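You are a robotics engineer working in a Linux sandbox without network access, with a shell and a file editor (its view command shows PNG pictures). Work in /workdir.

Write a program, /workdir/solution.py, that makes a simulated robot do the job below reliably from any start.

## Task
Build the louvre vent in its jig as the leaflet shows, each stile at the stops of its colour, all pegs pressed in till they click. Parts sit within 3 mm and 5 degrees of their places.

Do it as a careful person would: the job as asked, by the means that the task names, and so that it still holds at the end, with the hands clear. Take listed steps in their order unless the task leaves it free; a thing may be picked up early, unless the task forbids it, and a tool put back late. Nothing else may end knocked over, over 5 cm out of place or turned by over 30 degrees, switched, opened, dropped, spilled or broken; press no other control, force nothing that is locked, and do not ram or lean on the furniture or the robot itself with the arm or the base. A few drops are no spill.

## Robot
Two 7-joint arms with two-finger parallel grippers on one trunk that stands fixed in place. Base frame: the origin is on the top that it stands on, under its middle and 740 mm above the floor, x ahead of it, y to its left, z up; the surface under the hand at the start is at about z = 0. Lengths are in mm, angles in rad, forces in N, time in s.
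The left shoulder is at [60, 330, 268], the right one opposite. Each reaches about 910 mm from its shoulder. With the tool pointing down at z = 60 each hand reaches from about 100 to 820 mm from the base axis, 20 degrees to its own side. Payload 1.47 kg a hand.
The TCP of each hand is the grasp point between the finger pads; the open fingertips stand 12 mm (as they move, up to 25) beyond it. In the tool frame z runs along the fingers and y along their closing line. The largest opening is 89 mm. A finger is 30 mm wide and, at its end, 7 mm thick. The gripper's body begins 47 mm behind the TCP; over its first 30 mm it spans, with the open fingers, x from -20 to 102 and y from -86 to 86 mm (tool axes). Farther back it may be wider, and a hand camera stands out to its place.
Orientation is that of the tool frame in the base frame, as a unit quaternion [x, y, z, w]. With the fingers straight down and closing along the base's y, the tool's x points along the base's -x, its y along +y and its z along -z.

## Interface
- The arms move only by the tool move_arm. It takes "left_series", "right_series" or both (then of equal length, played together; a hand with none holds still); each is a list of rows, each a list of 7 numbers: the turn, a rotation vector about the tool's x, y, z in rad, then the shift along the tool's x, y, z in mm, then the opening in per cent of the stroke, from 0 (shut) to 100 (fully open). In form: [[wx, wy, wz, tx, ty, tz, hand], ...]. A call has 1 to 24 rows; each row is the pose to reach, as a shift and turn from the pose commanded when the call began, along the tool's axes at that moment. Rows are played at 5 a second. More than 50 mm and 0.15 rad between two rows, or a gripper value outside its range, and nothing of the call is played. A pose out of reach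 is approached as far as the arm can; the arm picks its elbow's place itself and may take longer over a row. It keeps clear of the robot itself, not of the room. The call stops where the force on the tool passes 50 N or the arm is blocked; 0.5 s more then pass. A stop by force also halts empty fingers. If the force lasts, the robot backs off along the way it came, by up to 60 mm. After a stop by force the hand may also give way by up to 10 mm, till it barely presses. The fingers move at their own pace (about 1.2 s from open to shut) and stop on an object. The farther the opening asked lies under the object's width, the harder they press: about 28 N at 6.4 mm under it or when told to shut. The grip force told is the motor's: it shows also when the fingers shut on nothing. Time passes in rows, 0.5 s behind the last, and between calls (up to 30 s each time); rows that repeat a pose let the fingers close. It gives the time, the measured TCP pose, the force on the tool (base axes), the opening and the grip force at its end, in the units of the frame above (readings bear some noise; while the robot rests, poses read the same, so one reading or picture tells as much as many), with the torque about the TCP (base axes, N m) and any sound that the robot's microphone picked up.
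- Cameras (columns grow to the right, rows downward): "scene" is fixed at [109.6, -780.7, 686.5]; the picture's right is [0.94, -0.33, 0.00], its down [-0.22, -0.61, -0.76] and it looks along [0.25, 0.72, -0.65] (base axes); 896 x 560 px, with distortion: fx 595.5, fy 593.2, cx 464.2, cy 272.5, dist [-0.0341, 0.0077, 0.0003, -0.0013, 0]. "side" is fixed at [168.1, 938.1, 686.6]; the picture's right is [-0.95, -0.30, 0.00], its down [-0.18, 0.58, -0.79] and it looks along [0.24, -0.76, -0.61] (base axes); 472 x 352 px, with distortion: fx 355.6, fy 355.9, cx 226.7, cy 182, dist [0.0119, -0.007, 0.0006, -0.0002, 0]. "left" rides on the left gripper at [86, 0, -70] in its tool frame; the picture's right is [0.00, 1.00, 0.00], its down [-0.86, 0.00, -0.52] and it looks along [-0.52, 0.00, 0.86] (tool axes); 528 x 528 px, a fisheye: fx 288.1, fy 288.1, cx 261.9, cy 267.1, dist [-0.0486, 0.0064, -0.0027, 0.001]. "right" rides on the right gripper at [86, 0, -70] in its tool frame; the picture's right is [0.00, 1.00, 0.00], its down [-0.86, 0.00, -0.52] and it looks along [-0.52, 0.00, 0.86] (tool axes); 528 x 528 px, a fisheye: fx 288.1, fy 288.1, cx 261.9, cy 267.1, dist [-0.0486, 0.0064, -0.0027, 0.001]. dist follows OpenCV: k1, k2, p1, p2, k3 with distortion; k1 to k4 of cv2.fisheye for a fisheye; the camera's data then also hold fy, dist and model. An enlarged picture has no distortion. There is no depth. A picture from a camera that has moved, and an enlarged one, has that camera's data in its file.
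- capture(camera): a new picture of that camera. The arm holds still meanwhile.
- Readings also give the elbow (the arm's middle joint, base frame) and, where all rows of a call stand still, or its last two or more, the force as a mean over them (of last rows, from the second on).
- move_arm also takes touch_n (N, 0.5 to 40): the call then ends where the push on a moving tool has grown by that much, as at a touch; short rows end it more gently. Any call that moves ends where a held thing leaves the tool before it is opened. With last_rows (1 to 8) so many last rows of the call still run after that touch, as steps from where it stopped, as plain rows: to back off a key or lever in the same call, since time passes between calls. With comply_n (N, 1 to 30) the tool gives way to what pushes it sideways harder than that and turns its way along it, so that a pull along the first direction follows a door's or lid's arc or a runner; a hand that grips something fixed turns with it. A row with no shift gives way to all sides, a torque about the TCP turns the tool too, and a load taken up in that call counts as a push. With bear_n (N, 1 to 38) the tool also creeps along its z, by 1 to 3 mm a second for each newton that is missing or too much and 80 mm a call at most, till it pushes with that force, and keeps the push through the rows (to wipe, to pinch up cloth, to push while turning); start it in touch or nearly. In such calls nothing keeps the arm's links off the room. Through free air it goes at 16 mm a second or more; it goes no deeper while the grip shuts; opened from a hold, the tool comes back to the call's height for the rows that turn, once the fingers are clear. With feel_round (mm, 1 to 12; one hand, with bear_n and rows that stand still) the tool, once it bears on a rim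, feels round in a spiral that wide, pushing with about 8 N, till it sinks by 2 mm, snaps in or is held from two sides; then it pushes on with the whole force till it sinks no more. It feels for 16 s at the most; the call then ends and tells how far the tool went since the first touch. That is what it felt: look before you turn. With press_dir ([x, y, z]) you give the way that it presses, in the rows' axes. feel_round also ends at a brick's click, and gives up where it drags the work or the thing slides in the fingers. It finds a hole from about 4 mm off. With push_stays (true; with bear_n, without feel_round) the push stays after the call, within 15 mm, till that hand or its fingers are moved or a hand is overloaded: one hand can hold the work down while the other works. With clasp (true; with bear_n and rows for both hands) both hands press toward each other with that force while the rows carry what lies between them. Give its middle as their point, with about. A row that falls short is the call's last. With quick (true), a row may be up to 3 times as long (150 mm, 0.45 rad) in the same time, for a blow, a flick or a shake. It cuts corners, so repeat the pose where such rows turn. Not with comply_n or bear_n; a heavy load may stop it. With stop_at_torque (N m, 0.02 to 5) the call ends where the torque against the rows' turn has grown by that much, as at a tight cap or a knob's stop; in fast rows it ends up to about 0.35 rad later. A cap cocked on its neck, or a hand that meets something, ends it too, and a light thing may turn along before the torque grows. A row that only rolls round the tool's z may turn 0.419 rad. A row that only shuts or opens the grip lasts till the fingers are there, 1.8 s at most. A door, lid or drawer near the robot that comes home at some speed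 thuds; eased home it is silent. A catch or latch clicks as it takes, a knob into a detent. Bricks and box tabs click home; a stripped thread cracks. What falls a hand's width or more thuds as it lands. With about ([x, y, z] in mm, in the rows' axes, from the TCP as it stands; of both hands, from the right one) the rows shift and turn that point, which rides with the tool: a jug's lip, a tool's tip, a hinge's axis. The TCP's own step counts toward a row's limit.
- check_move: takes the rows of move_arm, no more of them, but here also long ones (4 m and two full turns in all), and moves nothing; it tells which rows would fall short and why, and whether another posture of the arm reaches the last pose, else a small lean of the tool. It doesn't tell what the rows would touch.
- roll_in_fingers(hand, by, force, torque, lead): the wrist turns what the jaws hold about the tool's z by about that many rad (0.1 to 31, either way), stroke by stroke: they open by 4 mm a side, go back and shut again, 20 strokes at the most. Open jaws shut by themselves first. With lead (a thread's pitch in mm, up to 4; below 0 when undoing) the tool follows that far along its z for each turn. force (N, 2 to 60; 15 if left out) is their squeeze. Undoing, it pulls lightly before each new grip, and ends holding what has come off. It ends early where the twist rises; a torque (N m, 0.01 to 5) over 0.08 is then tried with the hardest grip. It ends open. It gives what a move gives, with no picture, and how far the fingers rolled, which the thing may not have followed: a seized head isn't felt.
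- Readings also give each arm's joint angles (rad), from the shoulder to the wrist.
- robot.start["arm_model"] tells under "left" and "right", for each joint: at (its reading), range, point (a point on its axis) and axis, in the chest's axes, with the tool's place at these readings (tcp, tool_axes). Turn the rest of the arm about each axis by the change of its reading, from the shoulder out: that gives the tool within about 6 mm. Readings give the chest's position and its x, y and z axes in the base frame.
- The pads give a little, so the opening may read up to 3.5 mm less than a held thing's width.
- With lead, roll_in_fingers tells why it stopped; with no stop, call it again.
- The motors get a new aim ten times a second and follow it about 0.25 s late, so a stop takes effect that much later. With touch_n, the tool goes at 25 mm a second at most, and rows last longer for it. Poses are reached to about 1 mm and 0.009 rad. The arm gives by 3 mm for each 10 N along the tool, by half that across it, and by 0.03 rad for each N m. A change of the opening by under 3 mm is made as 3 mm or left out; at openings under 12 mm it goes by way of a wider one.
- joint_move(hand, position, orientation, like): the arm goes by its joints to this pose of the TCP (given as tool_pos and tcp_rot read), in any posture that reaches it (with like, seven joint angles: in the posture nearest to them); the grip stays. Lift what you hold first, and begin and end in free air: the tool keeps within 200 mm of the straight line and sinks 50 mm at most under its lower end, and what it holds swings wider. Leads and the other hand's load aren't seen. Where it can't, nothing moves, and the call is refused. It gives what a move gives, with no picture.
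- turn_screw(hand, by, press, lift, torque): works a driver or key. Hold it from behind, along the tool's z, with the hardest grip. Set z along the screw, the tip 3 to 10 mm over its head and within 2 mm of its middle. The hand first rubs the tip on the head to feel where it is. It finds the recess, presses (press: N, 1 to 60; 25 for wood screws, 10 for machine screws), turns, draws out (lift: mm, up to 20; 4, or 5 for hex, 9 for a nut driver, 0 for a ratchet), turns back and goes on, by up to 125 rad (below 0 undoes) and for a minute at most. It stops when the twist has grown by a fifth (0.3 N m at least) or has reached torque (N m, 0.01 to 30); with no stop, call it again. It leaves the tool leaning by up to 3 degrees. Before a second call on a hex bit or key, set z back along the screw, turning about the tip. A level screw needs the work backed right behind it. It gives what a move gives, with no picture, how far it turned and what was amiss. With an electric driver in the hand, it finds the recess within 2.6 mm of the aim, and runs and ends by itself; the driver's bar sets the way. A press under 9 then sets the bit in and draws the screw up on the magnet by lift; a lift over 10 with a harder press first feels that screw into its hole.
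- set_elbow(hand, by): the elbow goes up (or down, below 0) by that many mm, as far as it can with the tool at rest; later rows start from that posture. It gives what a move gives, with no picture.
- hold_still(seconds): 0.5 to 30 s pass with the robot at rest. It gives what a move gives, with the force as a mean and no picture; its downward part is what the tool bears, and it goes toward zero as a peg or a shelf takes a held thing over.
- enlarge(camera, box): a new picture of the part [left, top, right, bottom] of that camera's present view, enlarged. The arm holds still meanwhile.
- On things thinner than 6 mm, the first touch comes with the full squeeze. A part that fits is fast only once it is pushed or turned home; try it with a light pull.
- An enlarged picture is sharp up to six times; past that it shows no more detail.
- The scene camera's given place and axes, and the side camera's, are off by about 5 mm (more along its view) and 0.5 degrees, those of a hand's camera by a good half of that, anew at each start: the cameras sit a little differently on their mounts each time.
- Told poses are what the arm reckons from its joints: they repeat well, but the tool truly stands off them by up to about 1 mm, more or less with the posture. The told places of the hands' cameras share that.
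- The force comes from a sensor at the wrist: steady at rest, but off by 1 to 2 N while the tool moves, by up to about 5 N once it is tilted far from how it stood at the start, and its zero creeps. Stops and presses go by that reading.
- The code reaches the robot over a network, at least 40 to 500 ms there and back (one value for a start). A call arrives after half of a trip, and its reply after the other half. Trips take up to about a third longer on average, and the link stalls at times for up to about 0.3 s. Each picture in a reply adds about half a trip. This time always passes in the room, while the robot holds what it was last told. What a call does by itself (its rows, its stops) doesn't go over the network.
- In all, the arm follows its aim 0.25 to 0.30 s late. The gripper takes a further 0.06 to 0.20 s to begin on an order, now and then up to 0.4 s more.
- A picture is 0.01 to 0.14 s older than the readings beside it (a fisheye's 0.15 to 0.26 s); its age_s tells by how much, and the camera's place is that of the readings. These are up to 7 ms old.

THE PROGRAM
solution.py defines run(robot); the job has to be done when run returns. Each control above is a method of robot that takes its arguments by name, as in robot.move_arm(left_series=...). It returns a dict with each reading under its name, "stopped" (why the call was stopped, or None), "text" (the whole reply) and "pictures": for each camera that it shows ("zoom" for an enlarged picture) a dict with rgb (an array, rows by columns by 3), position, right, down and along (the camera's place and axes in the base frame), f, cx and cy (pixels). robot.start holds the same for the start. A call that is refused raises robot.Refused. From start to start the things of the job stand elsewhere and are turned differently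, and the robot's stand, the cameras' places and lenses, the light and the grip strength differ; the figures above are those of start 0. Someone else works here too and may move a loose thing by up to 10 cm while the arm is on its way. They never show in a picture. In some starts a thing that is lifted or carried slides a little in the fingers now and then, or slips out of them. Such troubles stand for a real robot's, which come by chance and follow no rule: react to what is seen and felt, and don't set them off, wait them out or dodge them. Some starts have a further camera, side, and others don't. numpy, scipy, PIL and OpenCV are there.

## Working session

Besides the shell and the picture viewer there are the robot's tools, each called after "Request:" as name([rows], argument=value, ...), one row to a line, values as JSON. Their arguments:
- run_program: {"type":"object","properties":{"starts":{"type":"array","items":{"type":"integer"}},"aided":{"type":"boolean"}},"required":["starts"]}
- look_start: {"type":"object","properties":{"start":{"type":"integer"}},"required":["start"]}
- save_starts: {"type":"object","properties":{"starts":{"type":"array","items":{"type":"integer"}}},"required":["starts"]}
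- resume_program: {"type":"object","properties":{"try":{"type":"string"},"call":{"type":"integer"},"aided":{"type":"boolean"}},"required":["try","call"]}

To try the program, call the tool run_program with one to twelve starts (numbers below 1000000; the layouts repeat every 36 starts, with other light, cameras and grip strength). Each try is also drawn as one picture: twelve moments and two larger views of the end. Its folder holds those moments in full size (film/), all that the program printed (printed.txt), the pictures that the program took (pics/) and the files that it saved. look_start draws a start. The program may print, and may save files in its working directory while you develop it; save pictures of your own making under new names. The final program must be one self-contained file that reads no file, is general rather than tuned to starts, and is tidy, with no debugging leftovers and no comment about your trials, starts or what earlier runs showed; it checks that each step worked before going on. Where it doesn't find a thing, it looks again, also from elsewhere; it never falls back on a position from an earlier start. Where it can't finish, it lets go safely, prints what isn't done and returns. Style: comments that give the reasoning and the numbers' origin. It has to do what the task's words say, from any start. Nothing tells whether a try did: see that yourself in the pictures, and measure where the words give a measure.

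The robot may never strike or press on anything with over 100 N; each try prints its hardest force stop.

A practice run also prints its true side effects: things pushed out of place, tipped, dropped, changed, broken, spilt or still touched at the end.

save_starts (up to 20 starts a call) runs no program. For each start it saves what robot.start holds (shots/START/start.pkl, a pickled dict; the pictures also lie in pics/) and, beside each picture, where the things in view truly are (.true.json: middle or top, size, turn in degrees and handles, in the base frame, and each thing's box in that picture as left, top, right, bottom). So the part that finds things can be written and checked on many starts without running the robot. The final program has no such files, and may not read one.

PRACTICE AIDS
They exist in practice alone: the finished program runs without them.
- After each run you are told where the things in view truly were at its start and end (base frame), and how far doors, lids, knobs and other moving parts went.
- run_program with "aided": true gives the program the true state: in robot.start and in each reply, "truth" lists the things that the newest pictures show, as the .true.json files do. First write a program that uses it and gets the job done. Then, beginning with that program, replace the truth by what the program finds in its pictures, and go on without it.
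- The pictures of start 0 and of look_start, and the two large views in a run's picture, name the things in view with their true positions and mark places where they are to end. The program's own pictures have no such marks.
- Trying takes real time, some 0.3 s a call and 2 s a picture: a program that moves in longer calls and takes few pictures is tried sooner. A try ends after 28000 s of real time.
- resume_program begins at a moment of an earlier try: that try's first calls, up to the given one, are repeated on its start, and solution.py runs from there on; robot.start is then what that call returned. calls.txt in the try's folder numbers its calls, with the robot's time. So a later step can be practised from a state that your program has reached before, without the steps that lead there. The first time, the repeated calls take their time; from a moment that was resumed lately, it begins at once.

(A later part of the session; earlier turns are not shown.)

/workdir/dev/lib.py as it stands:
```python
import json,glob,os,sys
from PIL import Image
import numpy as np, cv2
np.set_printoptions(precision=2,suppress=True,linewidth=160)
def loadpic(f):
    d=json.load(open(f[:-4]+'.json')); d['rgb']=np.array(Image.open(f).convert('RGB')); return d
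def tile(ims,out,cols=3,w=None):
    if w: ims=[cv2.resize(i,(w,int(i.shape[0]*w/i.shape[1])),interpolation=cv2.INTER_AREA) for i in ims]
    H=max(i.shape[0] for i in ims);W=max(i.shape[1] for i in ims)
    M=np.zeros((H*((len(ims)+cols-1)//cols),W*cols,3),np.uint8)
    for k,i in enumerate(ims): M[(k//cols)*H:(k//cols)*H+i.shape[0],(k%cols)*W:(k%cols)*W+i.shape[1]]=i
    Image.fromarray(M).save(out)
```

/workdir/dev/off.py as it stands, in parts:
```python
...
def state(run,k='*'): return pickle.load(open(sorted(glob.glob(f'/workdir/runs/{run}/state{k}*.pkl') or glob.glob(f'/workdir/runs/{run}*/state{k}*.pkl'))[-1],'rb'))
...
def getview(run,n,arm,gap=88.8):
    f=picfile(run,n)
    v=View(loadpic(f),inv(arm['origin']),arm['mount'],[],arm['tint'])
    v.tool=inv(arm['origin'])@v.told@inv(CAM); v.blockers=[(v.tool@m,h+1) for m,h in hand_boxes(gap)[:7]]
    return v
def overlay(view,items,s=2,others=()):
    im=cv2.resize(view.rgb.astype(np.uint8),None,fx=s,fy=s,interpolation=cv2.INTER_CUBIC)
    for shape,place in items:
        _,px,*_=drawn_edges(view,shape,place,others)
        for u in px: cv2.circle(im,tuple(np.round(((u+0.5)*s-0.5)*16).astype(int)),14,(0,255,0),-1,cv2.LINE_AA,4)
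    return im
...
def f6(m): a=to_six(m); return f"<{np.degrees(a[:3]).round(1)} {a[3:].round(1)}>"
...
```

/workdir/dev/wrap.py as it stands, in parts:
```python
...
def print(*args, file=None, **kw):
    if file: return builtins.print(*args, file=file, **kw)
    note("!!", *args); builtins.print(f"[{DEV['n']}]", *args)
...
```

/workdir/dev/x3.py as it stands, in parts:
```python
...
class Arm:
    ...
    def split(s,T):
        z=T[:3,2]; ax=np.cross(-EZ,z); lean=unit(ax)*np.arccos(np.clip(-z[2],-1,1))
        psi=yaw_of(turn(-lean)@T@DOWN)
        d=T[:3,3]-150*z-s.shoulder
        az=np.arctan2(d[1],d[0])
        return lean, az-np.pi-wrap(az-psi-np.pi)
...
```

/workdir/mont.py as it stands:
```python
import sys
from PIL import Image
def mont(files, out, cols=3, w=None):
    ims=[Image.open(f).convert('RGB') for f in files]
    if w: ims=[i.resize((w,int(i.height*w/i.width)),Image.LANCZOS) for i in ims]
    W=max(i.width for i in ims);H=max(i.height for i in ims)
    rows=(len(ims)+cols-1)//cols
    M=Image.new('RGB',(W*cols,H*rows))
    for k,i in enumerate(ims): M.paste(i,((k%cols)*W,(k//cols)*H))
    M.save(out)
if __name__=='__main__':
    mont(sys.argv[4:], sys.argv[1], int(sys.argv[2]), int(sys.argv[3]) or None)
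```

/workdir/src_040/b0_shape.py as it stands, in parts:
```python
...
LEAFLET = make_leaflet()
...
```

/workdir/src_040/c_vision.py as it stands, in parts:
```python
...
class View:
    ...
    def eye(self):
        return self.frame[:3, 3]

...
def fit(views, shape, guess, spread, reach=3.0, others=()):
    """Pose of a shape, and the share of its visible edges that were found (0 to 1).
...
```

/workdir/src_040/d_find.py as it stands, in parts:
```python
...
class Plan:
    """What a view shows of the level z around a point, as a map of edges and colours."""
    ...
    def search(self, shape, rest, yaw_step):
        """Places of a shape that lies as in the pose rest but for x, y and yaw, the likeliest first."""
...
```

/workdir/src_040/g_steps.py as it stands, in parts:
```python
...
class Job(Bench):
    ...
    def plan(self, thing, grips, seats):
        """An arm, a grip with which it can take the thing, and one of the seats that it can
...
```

View /workdir/runs/040_start91/film.png

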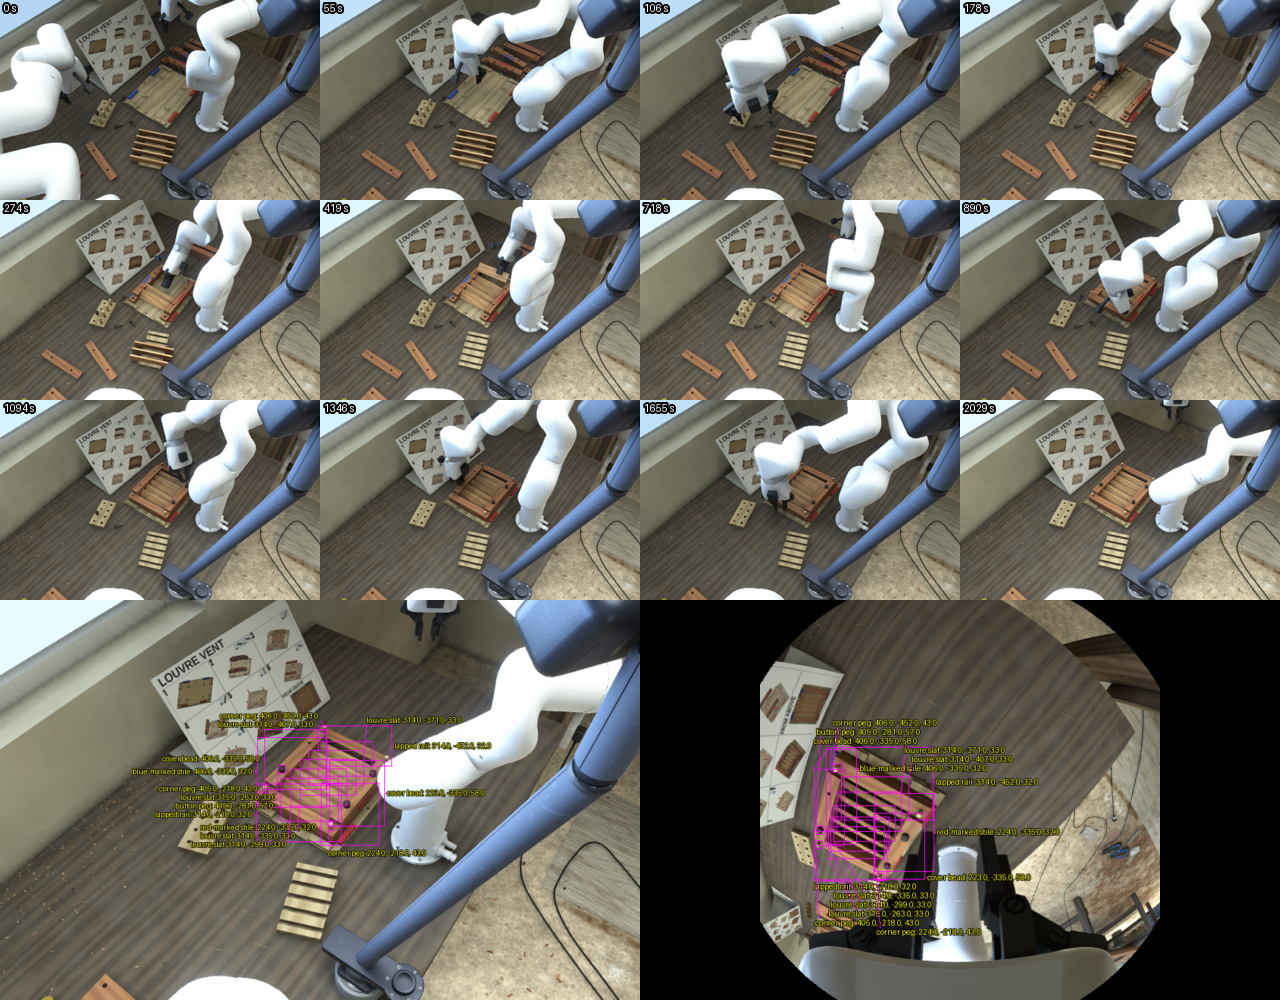

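```bash
cd /workdir && cat dev/tr.py; python3 dev/tr.py 040_start91 bead 640 1020 | cut -c1-200 | head -30; python3 dev/tr.py 040_start91 blue 640 1020 | cut -c1-200| head -5; awk -F'[][]' '$2>=620 && $2<=646 || $2>=890 && $2<=896' runs/040_start91/notes.txt | cut -c1-170; python3 mont.py pics/m.png 3 600 runs/040_start91/o0770_bead.jpg runs/040_start91/o0894_held.jpg runs/040_start91/o0924_held.jpg
```

```text
import sys,ast
run,name=sys.argv[1:3]; lo,hi=(int(a) for a in sys.argv[3:5]) if len(sys.argv)>3 else (0,10**6)
last=[]
for l in open(f'/workdir/runs/{run}/truth.txt'):
    n,rest=l.split(' ',1)
    cur=[tuple(round(float(v)) for v in c) for k,c in eval(rest.replace('np.float64','')) if name in k]
    new=[c for c in cur if all(max(abs(a-b) for a,b in zip(c,o))>1 for o in last)]
    if new and lo<=int(n)<=hi: print(n,new)
    last=(last+new)[-12:]
640 [(407, -335, 62)]
641 [(408, -335, 58)]
898 [(406, -336, 58)]
901 [(404, -336, 58)]
937 [(403, -338, 58)]
946 [(402, -335, 58)]
1006 [(403, -337, 93)]
1008 [(395, -341, 119)]
1009 [(223, -335, 58)]
1011 [(407, -335, 64)]
[620] sight 0.72 <[-0.3 -0.1 -0. ] [-0.9 -0.  -0.4]>
[620]       true-est inspect [-0.9  0.1 -0.6]
[620] inspect cover bead 0.76 <[-0.3 -0.  -0. ] [-0.9 -0.3  1.2]> 1.60
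[620] ===== 22 cover bead 1290s
[622] take <[-180.    0.    0.] [ 0.  -0.  26.3]> (np.float64(32.0), np.float64(46.0), np.float64(0.0), 0)
[630] confirm cover bead right 0.91 <[ 0.1 -0.3 -0.1] [-0.4  0.1  0.7]>
[630]       true-est take [-1.3  0.3  0.4]
[632] confirm cover bead right 0.88 <[-0.2  0.  -0. ] [-0.1  0.1  0.1]>
[632]       true-est take [-1.1  0.2  0.3]
[639] held 0.79 <[-0.3 -0.   0. ] [-1.9  0.6  0.6]>
[639] sight 0.67 <[-0.1 -0.   0.1] [-0.8  0.5 -0.5]>
[639]       true-est held [-0.1 -0.6  0.1]
[641] in <[ 0.4  0.1 -0.1] [-0.2  1.8  0.6]> [-0.5 -0.3  4.2]
[646] sight 0.64 <[-0.2 -0.   0.2] [-0.6 -0.1 -0.4]>
[646]       true-est inspect [-0.9 -0.4  0.1]
[646] inspect cover bead 0.71 <[-0.3 -0.3 -0.4] [-0.1  1.9  0.3]> 2.78
[646] ===== 23 button peg 1332s
[894] held 0.74 <[ 0.5 -3.4 -0. ] [ 1.8  0.3 -0.6]>
[894] sight 0.60 <[-0.   0.3  0.3] [-1.2 -0.3  0.1]>
[894] holder 0.57 <[-0.   0.  -0.2] [ 0.4 -0.2 -0.1]>
[894]       true-est held [0.8 0.7 1.6]
[896] in 27.21 <[ 0.2 -0.2 -0. ] [ -0.2  -0.  -13.4]> [-0.1  0.   0. ] [-0.7  -0.06  0.  ]
```

View /workdir/pics/m.png

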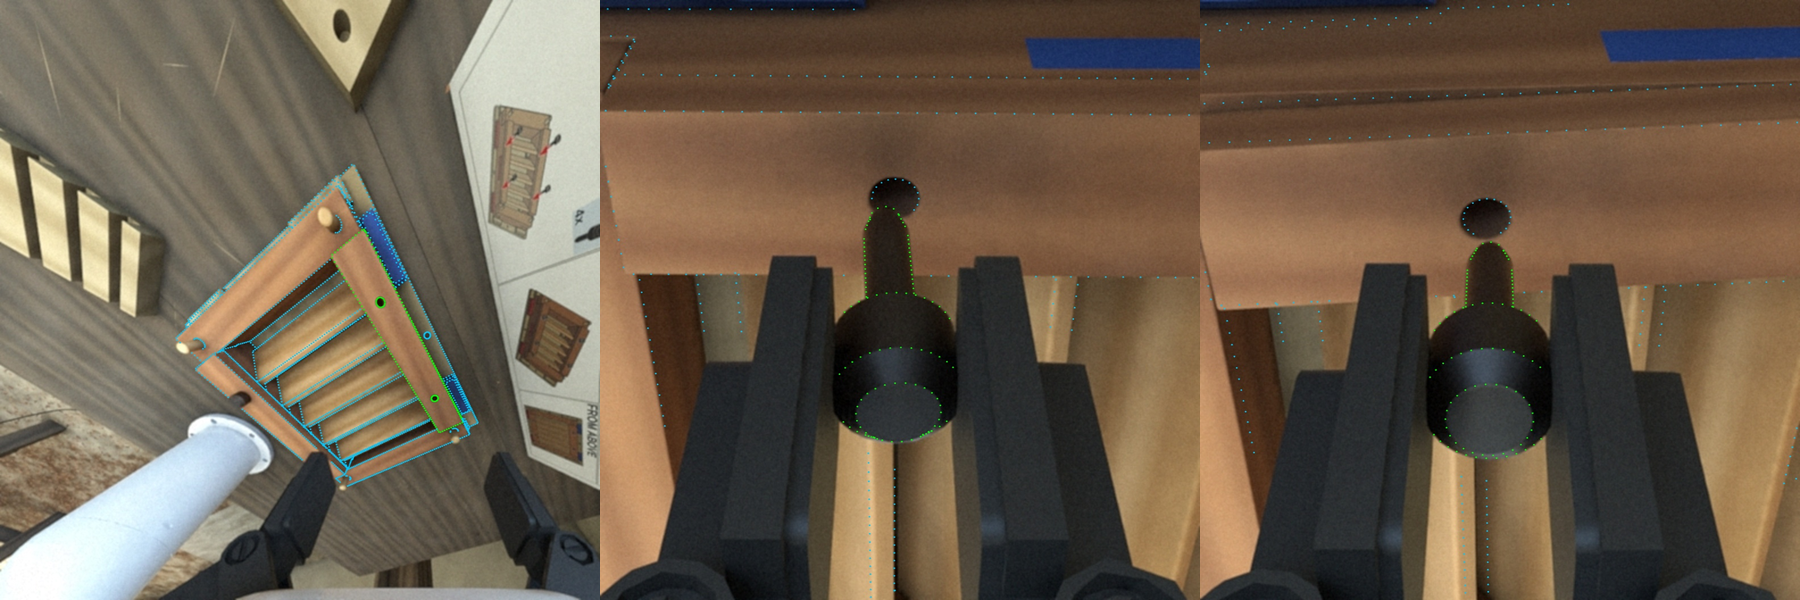

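```bash
cd /workdir && awk -F'[][]' '$2>=745 && $2<=800' runs/040_start83/notes.txt | grep -v "true-est\|sight\|cand\|\] fallen" | cut -c1-150; awk '$1>=758 && $1<=792' runs/040_start83/log.txt | cut -c1-230; echo; awk '$1>=60 && $1<=80' runs/040_start47/log.txt | grep capture
```

```text
[749] confirm button peg right 0.74 <[-0.2  0.9  0.8] [ 1.9  0.7 -0.1]>
[751] confirm button peg right 0.67 <[ 0.1  0.4 -0. ] [-0.7 -0.  -0. ]>
[758] held 0.74 <[-0.4  0.1  0. ] [ 0.9 -1.1 -0.4]>
[758] holder 0.73 <[-0.1 -0.   0. ] [-0.1 -0.2 -0.1]>
[760] in 17.72 <[0.1 0.  0.2] [ -0.6   0.1 -17.1]> [0.8 1.4 0.6] [-0.09 -0.08  0.  ]
[764] ===== 24 button peg 1863s
[764] !! button peg: no hand can press the button peg
[766] take <[-43.  160.4   5.4] [-5.4 -3.1 55.3]> (np.float64(16.0), np.float64(26.0), 2.0, 0)
[770] confirm button peg right 0.84 <[-0.2 -0.7  0. ] [ 1.8  1.7 -0.6]>
[772] confirm button peg right 0.84 <[-0.5  1.1  0. ] [ 0.   0.2 -0.4]>
[774] eased <[-1.7  0.2  0.4] [ 1.1 -2.3  7.3]> [0.9 0.1 0.3] 0
[776] !! button peg: no hand can press the button peg
[785] take <[ 43.  160.4  -5.4] [-5.4  3.1 55.3]> (np.float64(16.0), np.float64(26.0), 2.0, 0)
[791] confirm button peg right 0.69 <[ 1.8  1.2 -0. ] [-0.8 -1.1  0.5]>
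[793] confirm button peg right 0.74 <[ 0.7  0.3 -0. ] [-0.1  0.3 -0.1]>
[795] eased <[ 0.  -0.3 -0.1] [ 0.5 -0.3  0.3]> [0.8 0.7 0.7] 1
[797] ===== 25 button peg 1964s
758 enlarge None {'camera': 'right', 'box': [182, 231, 338, 387]} 0.8s
759 move_arm right {'right_series': 1} 1.2s 1142.7 [ 239.9 -281.2  112.6] [0.5 1.6 0. ] 15.6 [ 0.85 -0.41 -0.69  2.72 -0.14  1.29  0.34] None
760 move_arm right {'right_series': 8, 'touch_n': 6} 10.7s 1145.3 [ 240.9 -281.1   92.6] [0.8 1.4 0.6] 15.6 [ 0.86 -0.34 -0.71  2.74 -0.12  1.2   0.3 ] stopped in row 8 (right hand): the force on the tool changed by as much as was
761 move_arm right {'right_series': 1} 6.4s 1146.1 [ 240.9 -281.1   92.6] [0.4 1.4 0.3] 15.6 [ 0.86 -0.34 -0.71  2.74 -0.12  1.2   0.3 ] None
762 move_arm right {'right_series': 1} 6.5s 1147.1 [ 240.9 -281.1   92.6] [0.8 1.2 0.1] 22.8 [ 0.86 -0.34 -0.71  2.74 -0.12  1.2   0.3 ] None {'left_mean force': [-0.77, -0.3, 0.43], 'right_mean force': [0.61, 1.18, 0.27]}
763 move_arm right {'right_series': 3} 3.1s 1148.3 [ 253.7 -280.4  114.3] [ 0.8  1.4 -0.3] 22.8 [ 0.86 -0.36 -0.69  2.68 -0.11  1.28  0.3 ] None
764 enlarge None {'camera': 'right', 'box': [195, 234, 319, 358]} 0.6s
765 check_move right {'right_series': 2} 0.2s every row is in reach
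766 check_move right {'right_series': 2} 0.1s every row is in reach
767 check_move right {'right_series': 1} 0.1s every row is in reach
768 move_arm right {'right_series': 7} 1.3s 1150.8 [ 244.7 -268.   169.1] [ 0.4  1.  -0.1] 25.7 [ 0.88 -0.82 -0.47  2.78 -0.32  1.39  0.17] None
769 set_elbow right {'hand': 'right', 'by': 250} 0.6s 1152.0 [ 244.8 -268.1  169.3] [0.8 0.5 0.1] 25.7 [ 0.55 -0.74 -0.17  2.79 -0.14  1.34 -0.03] None {'right hand out of reach, approached as far as the arm can': 'row 1'}
770 enlarge None {'camera': 'right', 'box': [212, 200, 310, 299]} 0.7s
771 move_arm right {'right_series': 4, 'touch_n': 6} 2.4s 1155.8 [ 228.1 -278.1  101.1] [0.6 1.  0.1] 25.7 [ 0.52 -0.68 -0.21  2.97 -0.17  1.11 -0.04] None
772 enlarge None {'camera': 'right', 'box': [193, 250, 330, 387]} 0.8s
773 move_arm right {'right_series': 1} 4.6s 1157.1 [ 228.2 -278.   101.2] [0.6 1.4 0.4] 16.0 [ 0.52 -0.68 -0.21  2.97 -0.17  1.11 -0.04] None {'left_mean force': [-0.71, -0.33, 0.45], 'right_mean force': [0.64, 1.18, 0.18]}
774 move_arm right {'right_series': 3, 'bear_n': 12, 'feel_round': 3} 58.3s 1167.7 [ 226.3 -276.3   93.9] [0.9 0.1 0.3] 16.0 [ 0.52 -0.67 -0.17  2.99 -0.17  1.08 -0.01] stopped in row 3 (right hand): it sank and bears again, or is
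775 move_arm right {'right_series': 1} 3.5s 1168.9 [ 226.3 -276.3   93.8] [0.4 0.8 0.3] 22.8 [ 0.52 -0.67 -0.17  2.99 -0.17  1.08 -0.01] None {'left_mean force': [-0.69, -0.34, 0.46], 'right_mean force': [0.64, 0.6, 0.23]}
776 move_arm right {'right_series': 3} 0.7s 1170.1 [ 231.2 -273.1  117.9] [ 0.4  1.3 -0.1] 22.8 [ 0.53 -0.71 -0.16  2.94 -0.16  1.17 -0.01] None
777 check_move right {'right_series': 2} 0.2s every row is in reach
778 move_arm right {'right_series': 4} 0.9s 1171.7 [ 233.  -376.2  183.3] [0.8 0.7 0.1] 22.8 [ 0.17 -1.   -0.26  2.87 -0.3   1.43  0.07] None
779 move_arm right {'right_series': 4} 0.9s 1173.1 [ 235.4 -478.6  248.8] [0.2 0.8 0. ] 22.8 [-0.06 -0.95 -0.39  2.64 -0.39  1.49  0.18] None
780 set_elbow right {'hand': 'right', 'by': 250} 0.7s 1174.3 [ 235.4 -478.5  248.6] [0.5 1.  0.2] 22.8 [-0.34 -0.89 -0.2   2.66 -0.25  1.42  0.  ] None {'right hand out of reach, approached as far as the arm can': 'row 1'}
781 move_arm right {'right_series': 4} 0.9s 1175.7 [ 237.4 -582.4  313.4] [ 0.3  0.5 -0.2] 22.8 [-0.48 -0.63 -0.34  2.32 -0.22  1.44  0.15] None
782 move_arm right {'right_series': 1} 0.5s 1176.5 [ 238.1 -607.4  330.1] [0.4 0.6 0.1] 22.8 [-0.5  -0.55 -0.37  2.21 -0.19  1.45  0.2 ] None
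783 joint_move right {'hand': 'right', 'position': [238.1, -607.4, 330.1], 'like': [-0.9985892589786577, 0, 0, 2.0, 0, 1.5, -0.0005959508411876868], 'orientation': [0.8774346754688223, -0.4796909387528869, -0.0009993561224018476, 
784 check_move right {'right_series': 2} 0.3s every row is in reach
785 check_move right {'right_series': 2} 0.1s every row is in reach
786 check_move right {'right_series': 1} 0.1s every row is in reach
787 move_arm right {'right_series': 5} 1.1s 1180.2 [ 238.2 -431.4  235.9] [0.4 0.8 0.1] 25.7 [-0.78 -0.89  0.19  2.68  0.14  1.47  0.05] None
788 move_arm right {'right_series': 4} 1.3s 1181.7 [ 238.1 -291.9  162.3] [ 0.6  0.9 -0.1] 25.7 [-0.46 -0.97  0.47  2.87  0.46  1.44  0.18] None
789 set_elbow right {'hand': 'right', 'by': 250} 0.6s 1182.8 [ 238.3 -291.9  161.9] [0.7 1.2 0.1] 25.7 [-0.28 -0.91  0.31  2.88  0.35  1.37  0.31] None {'right hand out of reach, approached as far as the arm can': 'row 1'}
790 move_arm right {'right_series': 1} 0.4s 1183.7 [ 239.2 -291.   161.8] [0.4 1.2 0. ] 25.7 [-0.28 -0.91  0.31  2.88  0.35  1.37  0.31] None
791 enlarge None {'camera': 'right', 'box': [212, 201, 310, 299]} 0.7s
792 move_arm right {'right_series': 4, 'touch_n': 6} 2.3s 1187.7 [ 224.4 -280.5   94.6] [0.5 1.1 0. ] 25.7 [-0.18 -0.88  0.43  3.06  0.47  1.13  0.35] None

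61 capture None {'camera': 'right'} 1.1s
66 capture None {'camera': 'right'} 1.4s
71 capture None {'camera': 'right'} 1.1s
75 capture None {'camera': 'right'} 1.0s
```

```bash
cd /workdir && cat > dev/b1.py <<'E'
import glob,re,numpy as np
np.set_printoptions(precision=2,suppress=True,linewidth=200)
R=[];B=[]
for d in sorted(glob.glob('/workdir/runs/0[34][0-9]_start*'))[-40:]:
    step=None
    for l in open(d+'/notes.txt'):
        m=re.match(r'\[(\d+)\] ===== (\d+) (.*) \d+s',l)
        if m: step=m[3]
        m=re.match(r'\[(\d+)\] in <\[(.*?)\] \[(.*?)\]>',l)
        if m and step=='cover bead': R.append([float(x) for x in m[3].split()])
        m=re.match(r'\[(\d+)\] bead (\S+) <\[(.*?)\] \[(.*?)\]>',l)
        if m: B.append([float(x) for x in m[4].split()][:2]+[float(m[3].split()[2])])
R=np.array(R);B=np.array(B)
print(len(R),R.mean(0),R.std(0),np.percentile(np.abs(R),[50,90,100],axis=0))
print(len(B),B.mean(0),B.std(0),np.percentile(np.abs(B),[50,90,100],axis=0))
# number of dabs per peg
from collections import Counter
C={'corner peg':Counter(),'button peg':Counter()}
for d in sorted(glob.glob('/workdir/runs/040_start*')):
    step=None;n=0
    for l in open(d+'/notes.txt'):
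        m=re.match(r'\[(\d+)\] ===== (\d+) (.*) \d+s',l)
        if m or 'ALL DONE' in l:
            if n and step in C: C[step][n]+=1
            step=m and m[3];n=0
        if re.match(r'\[(\d+)\] in \d',l): n+=1
print({k:sorted(v.items()) for k,v in C.items()})
E
python3 dev/b1.py
```

```text
65 [0.23 0.54 0.36] [0.44 0.41 0.64] [[0.4  0.5  0.5 ]
 [0.8  1.06 1.1 ]
 [1.4  1.8  1.8 ]]
69 [-0.21  0.06 -0.07] [0.71 0.81 0.47] [[0.6  0.5  0.2 ]
 [1.1  0.94 0.4 ]
 [2.   3.4  3.3 ]]
{'corner peg': [(1, 46), (3, 2)], 'button peg': [(1, 40), (2, 6), (28, 1)]}
```

```bash
cd /workdir && cat > dev/l1.py <<'E'
import sys; sys.path.insert(0,'/workdir/dev')
from off import *
np.set_printoptions(precision=2,suppress=True,linewidth=200)
run='040_start47'; st=state(run,'03'); arm=st['arms'][0]; ims=[]
true=[t['place'] for n,t in st['things'] if n=='leaflet'][0]; print(f6(true))
for n,spot in zip((61,66,71,75),(0,-150,150,0)):
    v=getview(run,n,arm); plan=Plan(v,(150,spot),400,0,3.0); items=[]
    for g in itertools.islice(plan.search(LEAFLET,np.eye(4),0.03),3):
        p,s=fit([v],LEAFLET,g,[0.002,0.03,0.04,20,20,1],18); print(n,f6(g),f6(p),round(s,2)); items.append((LEAFLET,p))
    print('  true',fit([v],LEAFLET,true,[0.002,0.03,0.04,20,20,1],18)[1])
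    ims.append(overlay(v,items[:1],1))
cv2.imwrite('/workdir/pics/m.png',np.hstack(ims)[...,::-1])
E
python3 dev/l1.py
```

```text
<[-0.   0.   1.4] [170.2 -72.5  -0. ]>
61 <[  0.    0.  -57.5] [344. 254.   0.]> <[  0.1   0.1 -59.5] [345.7 256.5   0. ]> 0.24
61 <[0. 0. 0.] [170. -37.   0.]> <[-0.  -1.5  1.4] [169.2 -41.7   0.4]> 0.67
61 <[0.  0.  5.2] [158. 140.   0.]> <[0.  0.7 2.7] [161.9 136.8   0.3]> 0.31
  true 0.9703387874846142
66 <[0. 0. 0.] [170. -40.   0.]> <[-0.1  6.8  1.4] [170.1 -41.5  -0.4]> 0.59
66 <[ 0.   0.  80.8] [ 362. -313.    0.]> <[-0.4  0.4 82.9] [ 357.  -303.6   -0. ]> 0.34
66 <[ 0.   0.  80.8] [ 146. -280.    0.]> <[-2.1  2.5 81.1] [ 146.1 -289.3    0. ]> 0.21
  true 0.9458650978826866
71 <[ 0.   0.  -0.8] [170. 122.   0.]> <[-0.  -1.3  1. ] [164.3 110.2   0.1]> 0.43
71 <[0.  0.  3.4] [161. 134.   0.]> <[-0.   0.3  3. ] [158.7 132.9  -0.2]> 0.29
71 <[0.  0.  6.9] [152. 134.   0.]> <[ 0.  -0.7  3.7] [155.7 147.8  -0.2]> 0.23
  true 0.9858523799782918
75 <[  0.    0.  -57.5] [344. 254.   0.]> <[  0.1   0.2 -59.6] [347.3 256.6   0. ]> 0.23
75 <[0. 0. 0.] [170. -52.   0.]> <[-0.   0.   1.4] [170.2 -72.5  -0. ]> 0.98
75 <[0.  0.  5.2] [158. 140.   0.]> <[ 0.  -0.4  3.1] [161.1 135.8  -0.1]> 0.28
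  true 0.9750972736021651
```

View /workdir/pics/m.png

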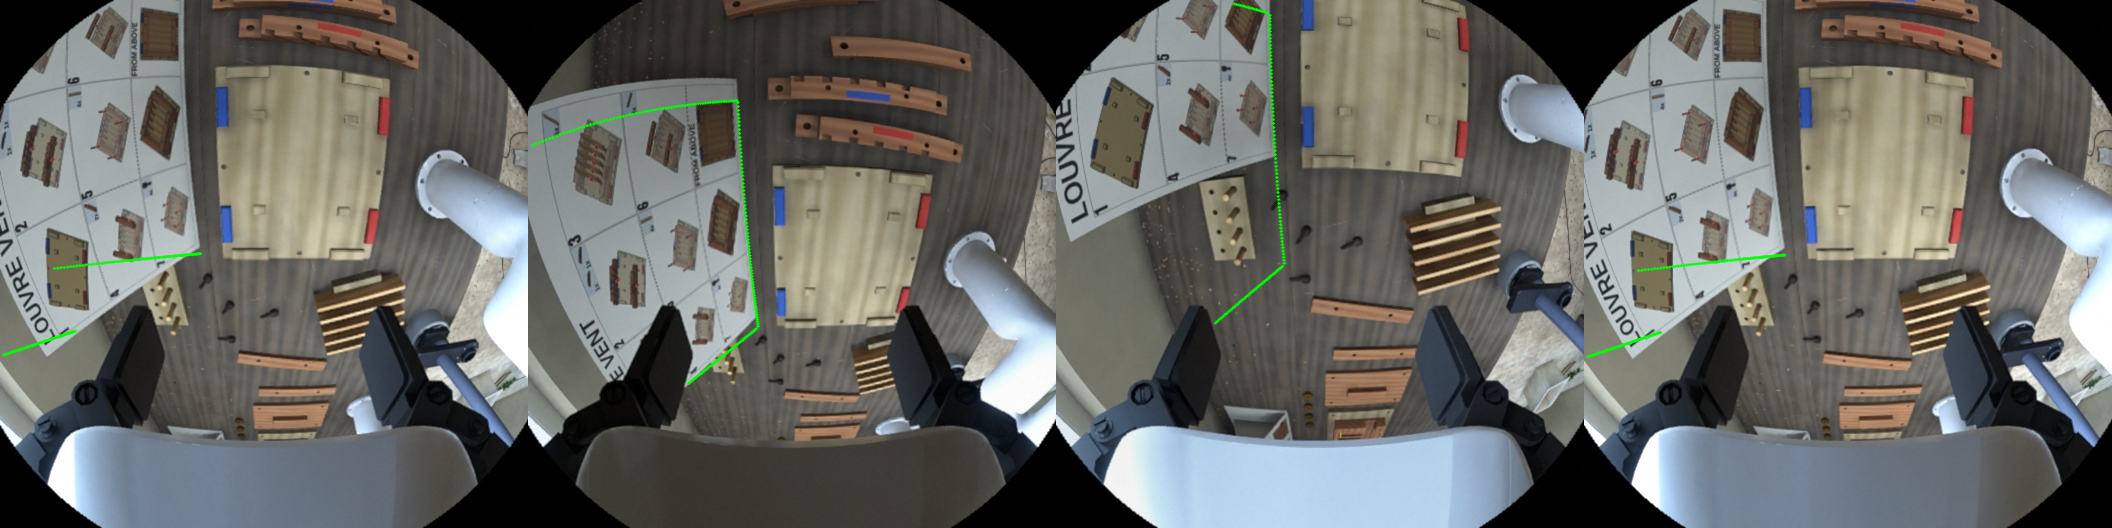

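```bash
cd /workdir && awk '$1>=1076 && $1<=1116' runs/040_start91/log.txt | grep -v set_elbow | cut -c1-290 | sed 's/right_series/rs/; s/right hand out of reach, approached as far as the arm can/OOR/'; awk -F'[][]' '$2>=1159' runs/040_start91/notes.txt | grep "take\|confirm\|!!" | grep -v true-est | cut -c1-150
```

```text
1076 enlarge None {'camera': 'right', 'box': [86, 1, 435, 349]} 1.0s
1077 check_move right {'rs': 2} 2.2s every row is in reach
1078 check_move right {'rs': 5} 0.3s every row is in reach
1079 check_move right {'rs': 2} 0.6s right hand would fall short: row 1 (row 1: the arm would meet the other arm; short by 23.0 mm and 0.017 rad; another posture of the arm reaches the last pose)
1080 check_move right {'rs': 3} 0.6s right hand would fall short: row 2 (row 2: the arm would meet the other arm; short by 36.0 mm and 0.017 rad; another posture of the arm reaches the last pose)
1081 check_move right {'rs': 2} 0.6s right hand would fall short: row 1, 2 (row 1: the arm would meet the other arm; short by 45.0 mm and 0.017 rad; another posture of the arm reaches the last pose)
1082 check_move right {'rs': 3} 0.6s right hand would fall short: row 2, 3 (row 2: the arm would meet the other arm; short by 59.0 mm and 0.017 rad; another posture of the arm reaches the last pose)
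1083 check_move right {'rs': 2} 0.6s right hand would fall short: row 1, 2 (row 1: the arm would meet the other arm; short by 57.0 mm and 0.017 rad; another posture of the arm reaches the last pose)
1084 check_move right {'rs': 3} 0.6s right hand would fall short: row 2, 3 (row 2: the arm would meet the other arm; short by 69.0 mm and 0.035 rad; another posture of the arm reaches the last pose)
1085 check_move right {'rs': 3} 0.6s right hand would fall short: row 2, 3 (row 2: the arm would meet the other arm; short by 57.0 mm and 0.017 rad; another posture of the arm reaches the last pose)
1086 check_move right {'rs': 4} 0.7s right hand would fall short: row 3, 4 (row 3: the arm would meet the other arm; short by 68.0 mm and 0.035 rad; another posture of the arm reaches the last pose)
1087 check_move right {'rs': 3} 0.7s right hand would fall short: row 3 (row 3: the arm would meet the other arm; short by 236.0 mm and 0.0 rad; another posture of the arm reaches the last pose)
1088 check_move right {'rs': 4} 0.7s right hand would fall short: row 4 (row 4: the arm would meet the other arm; short by 236.0 mm and 0.0 rad; another posture of the arm reaches the last pose)
1089 move_arm right {'rs': 5} 1.0s 1587.3 [ 304.7 -202.5  165.7] [-0.1 -0.4  0.1] 17.2 [ 0.23 -0.67  0.19  2.8   0.24  0.98 -1.34] None
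1090 move_arm right {'rs': 4} 0.9s 1588.8 [222.4 -69.4 146.1] [-0.4 -0.1  0.1] 17.2 [ 0.49 -0.61  0.49  2.81  0.53  0.83 -1.03] None
1091 move_arm right {'rs': 4} 0.9s 1590.4 [141.1  64.2 126. ] [ 0.  -0.1  0.4] 17.2 [ 0.54 -0.27  0.84  2.63  0.55  0.52 -0.68] None
1092 move_arm right {'rs': 5} 0.9s 1591.7 [ 93.7 141.1 114.5] [ 0.  -0.3  0.2] 17.2 [ 0.41  0.08  1.07  2.47 -0.06  0.35 -0.1 ] None {'OOR': 'row 3 (row 3: the arm would meet the other arm; short by 27.0 mm and 0.017 rad)'}
1093 check_move right {'rs': 2} 0.2s right hand would fall short: row 1 (row 1: the arm would meet the other arm; short by 27.0 mm and 0.0 rad; another posture of the arm reaches the last pose)
1094 check_move right {'rs': 3} 0.3s right hand would fall short: row 2 (row 2: the arm would meet the other arm; short by 12.0 mm and 0.0 rad; another posture of the arm reaches the last pose)
1095 check_move right {'rs': 3} 0.2s right hand would fall short: row 1, 2 (row 1: the arm would meet the other arm; short by 26.0 mm and 0.0 rad; another posture of the arm reaches the last pose)
1096 check_move right {'rs': 4} 0.3s right hand would fall short: row 1, 3, 4 (row 1: the arm would meet the other arm; short by 26.0 mm and 0.0 rad; another posture of the arm reaches the last pose)
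1097 check_move right {'rs': 3} 0.2s right hand would fall short: row 1, 2, 3 (row 1: the arm would meet the other arm; short by 56.0 mm and 0.0 rad; another posture of the arm reaches the last pose)
1098 check_move right {'rs': 4} 0.4s right hand would fall short: row 1, 3, 4 (row 1: the arm would meet the other arm; short by 56.0 mm and 0.0 rad; another posture of the arm reaches the last pose)
1099 check_move right {'rs': 3} 0.2s right hand would fall short: row 1, 2, 3 (row 1: the arm would meet the other arm; short by 116.0 mm and 0.0 rad; another posture of the arm reaches the last pose)
1100 check_move right {'rs': 4} 0.3s right hand would fall short: row 1, 2, 3, 4 (row 1: the arm would meet the other arm; short by 116.0 mm and 0.0 rad; another posture of the arm reaches the last pose)
1101 check_move right {'rs': 3} 0.3s right hand would fall short: row 1, 2, 3 (row 1: the arm would meet the other arm; short by 226.0 mm and 0.0 rad; another posture of the arm reaches the last pose)
1102 check_move right {'rs': 4} 0.4s right hand would fall short: row 1, 2, 3, 4 (row 1: the arm would meet the other arm; short by 226.0 mm and 0.0 rad; another posture of the arm reaches the last pose)
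1103 move_arm right {'rs': 3} 0.6s 1594.4 [ 94.  140.7 114.2] [-0.2 -0.1  0. ] 17.2 [ 0.41  0.07  1.07  2.47 -0.05  0.35 -0.11] None {'OOR': 'row 1 (row 1: the arm would meet the other arm; short by 27.0 mm and 0.0 rad)'}
1104 check_move right {'rs': 2} 0.2s right hand would fall short: row 1 (row 1: the arm would meet the other arm; short by 27.0 mm and 0.0 rad; another posture of the arm reaches the last pose)
1105 check_move right {'rs': 3} 0.3s right hand would fall short: row 2 (row 2: the arm would meet the other arm; short by 12.0 mm and 0.0 rad; another posture of the arm reaches the last pose)
1106 check_move right {'rs': 3} 0.2s right hand would fall short: row 1, 2 (row 1: the arm would meet the other arm; short by 26.0 mm and 0.0 rad; another posture of the arm reaches the last pose)
1107 check_move right {'rs': 4} 0.3s right hand would fall short: row 1, 3, 4 (row 1: the arm would meet the other arm; short by 26.0 mm and 0.0 rad; another posture of the arm reaches the last pose)
1108 check_move right {'rs': 3} 0.2s right hand would fall short: row 1, 2, 3 (row 1: the arm would meet the other arm; short by 56.0 mm and 0.0 rad; another posture of the arm reaches the last pose)
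1109 check_move right {'rs': 4} 0.4s right hand would fall short: row 1, 3, 4 (row 1: the arm would meet the other arm; short by 56.0 mm and 0.0 rad; another posture of the arm reaches the last pose)
1110 check_move right {'rs': 3} 0.2s right hand would fall short: row 1, 2, 3 (row 1: the arm would meet the other arm; short by 116.0 mm and 0.0 rad; another posture of the arm reaches the last pose)
1111 check_move right {'rs': 4} 0.3s right hand would fall short: row 1, 2, 3, 4 (row 1: the arm would meet the other arm; short by 116.0 mm and 0.0 rad; another posture of the arm reaches the last pose)
1112 check_move right {'rs': 3} 0.3s right hand would fall short: row 1, 2, 3 (row 1: the arm would meet the other arm; short by 226.0 mm and 0.0 rad; another posture of the arm reaches the last pose)
1113 check_move right {'rs': 4} 0.4s right hand would fall short: row 1, 2, 3, 4 (row 1: the arm would meet the other arm; short by 226.0 mm and 0.0 rad; another posture of the arm reaches the last pose)
1114 move_arm right {'rs': 3} 0.6s 1597.2 [ 94.  140.7 114.2] [-0.1 -0.2  0.1] 17.2 [ 0.41  0.07  1.07  2.47 -0.05  0.35 -0.11] None {'OOR': 'row 1 (row 1: the arm would meet the other arm; short by 27.0 mm and 0.0 rad)'}
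1115 check_move right {'rs': 1} 0.2s every row is in reach
1116 check_move right {'rs': 1} 0.3s every row is in reach
[1159] !! button peg: the right hand fell short of its aim
[1181] take <[-24.6  67.8 -11.7] [-23.3  -5.4  23.7]> (np.float64(16.0), np.float64(27.0), 5.2, 2)
[1188] confirm button peg right 0.63 <[ 1.6 -1.8 -0.8] [1.1 2.5 0.3]>
[1190] confirm button peg right 0.27 <[0.2 0.1 0. ] [0.8 0.6 1.2]>
[1191] !! button peg: the button peg did not come between the fingers
[1224] take <[118.6  -0.5 134.9] [-24.    0.2  12.7]> (np.float64(6.6), np.float64(16.6), 3.2, 2)
[1257] !! button peg: the right hand fell short of its aim
[1301] take <[ 93.1  34.1 136.9] [-23.3  -5.5  23.5]> (np.float64(16.0), np.float64(27.0), 5.2, 2)
[1337] !! button peg: the right hand fell short of its aim
[1346] take <[-24.6  67.2 -11.7] [-23.3  -5.5  23.5]> (np.float64(16.0), np.float64(27.0), 5.2, 2)
[1352] confirm button peg right 0.57 <[ 0.1 -2.4 -0.8] [ 0.9  1.5 -0.4]>
[1354] confirm button peg right 0.24 <[ 0.6 -0.1 -0. ] [-0.3  0.2  0.4]>
[1355] !! button peg: the button peg did not come between the fingers
[1382] take <[118.6  -0.6 134.9] [-24.    0.2  12.7]> (np.float64(6.6), np.float64(16.6), 3.2, 2)
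[1415] !! button peg: the right hand fell short of its aim
[1424] take <[ 93.1  34.1 136.9] [-23.3  -5.5  23.5]> (np.float64(16.0), np.float64(27.0), 5.2, 2)
[1460] !! button peg: the right hand fell short of its aim
[1484] take <[118.6  -0.6 134.9] [-24.    0.2  12.7]> (np.float64(6.6), np.float64(16.6), 3.2, 2)
[1520] !! button peg: the right hand fell short of its aim
[1529] take <[-24.6  67.2 -11.7] [-23.3  -5.5  23.5]> (np.float64(16.0), np.float64(27.0), 5.2, 2)
[1536] confirm button peg right 0.61 <[ 0.2 -2.2 -0. ] [ 1.4  1.6 -0.6]>
[1538] confirm button peg right 0.60 <[0.2 0.1 0. ] [0.  0.2 0.7]>
[1546] !! button peg: the right hand fell short of its aim
[1546] !! Traceback (most recent call last): /   File "solution.py", line 2560, in run /     (job.attempt(name, step) if hasattr(job, 'attempt') else 
[1565] !! end 29 button peg 3038s cpu 438s
```

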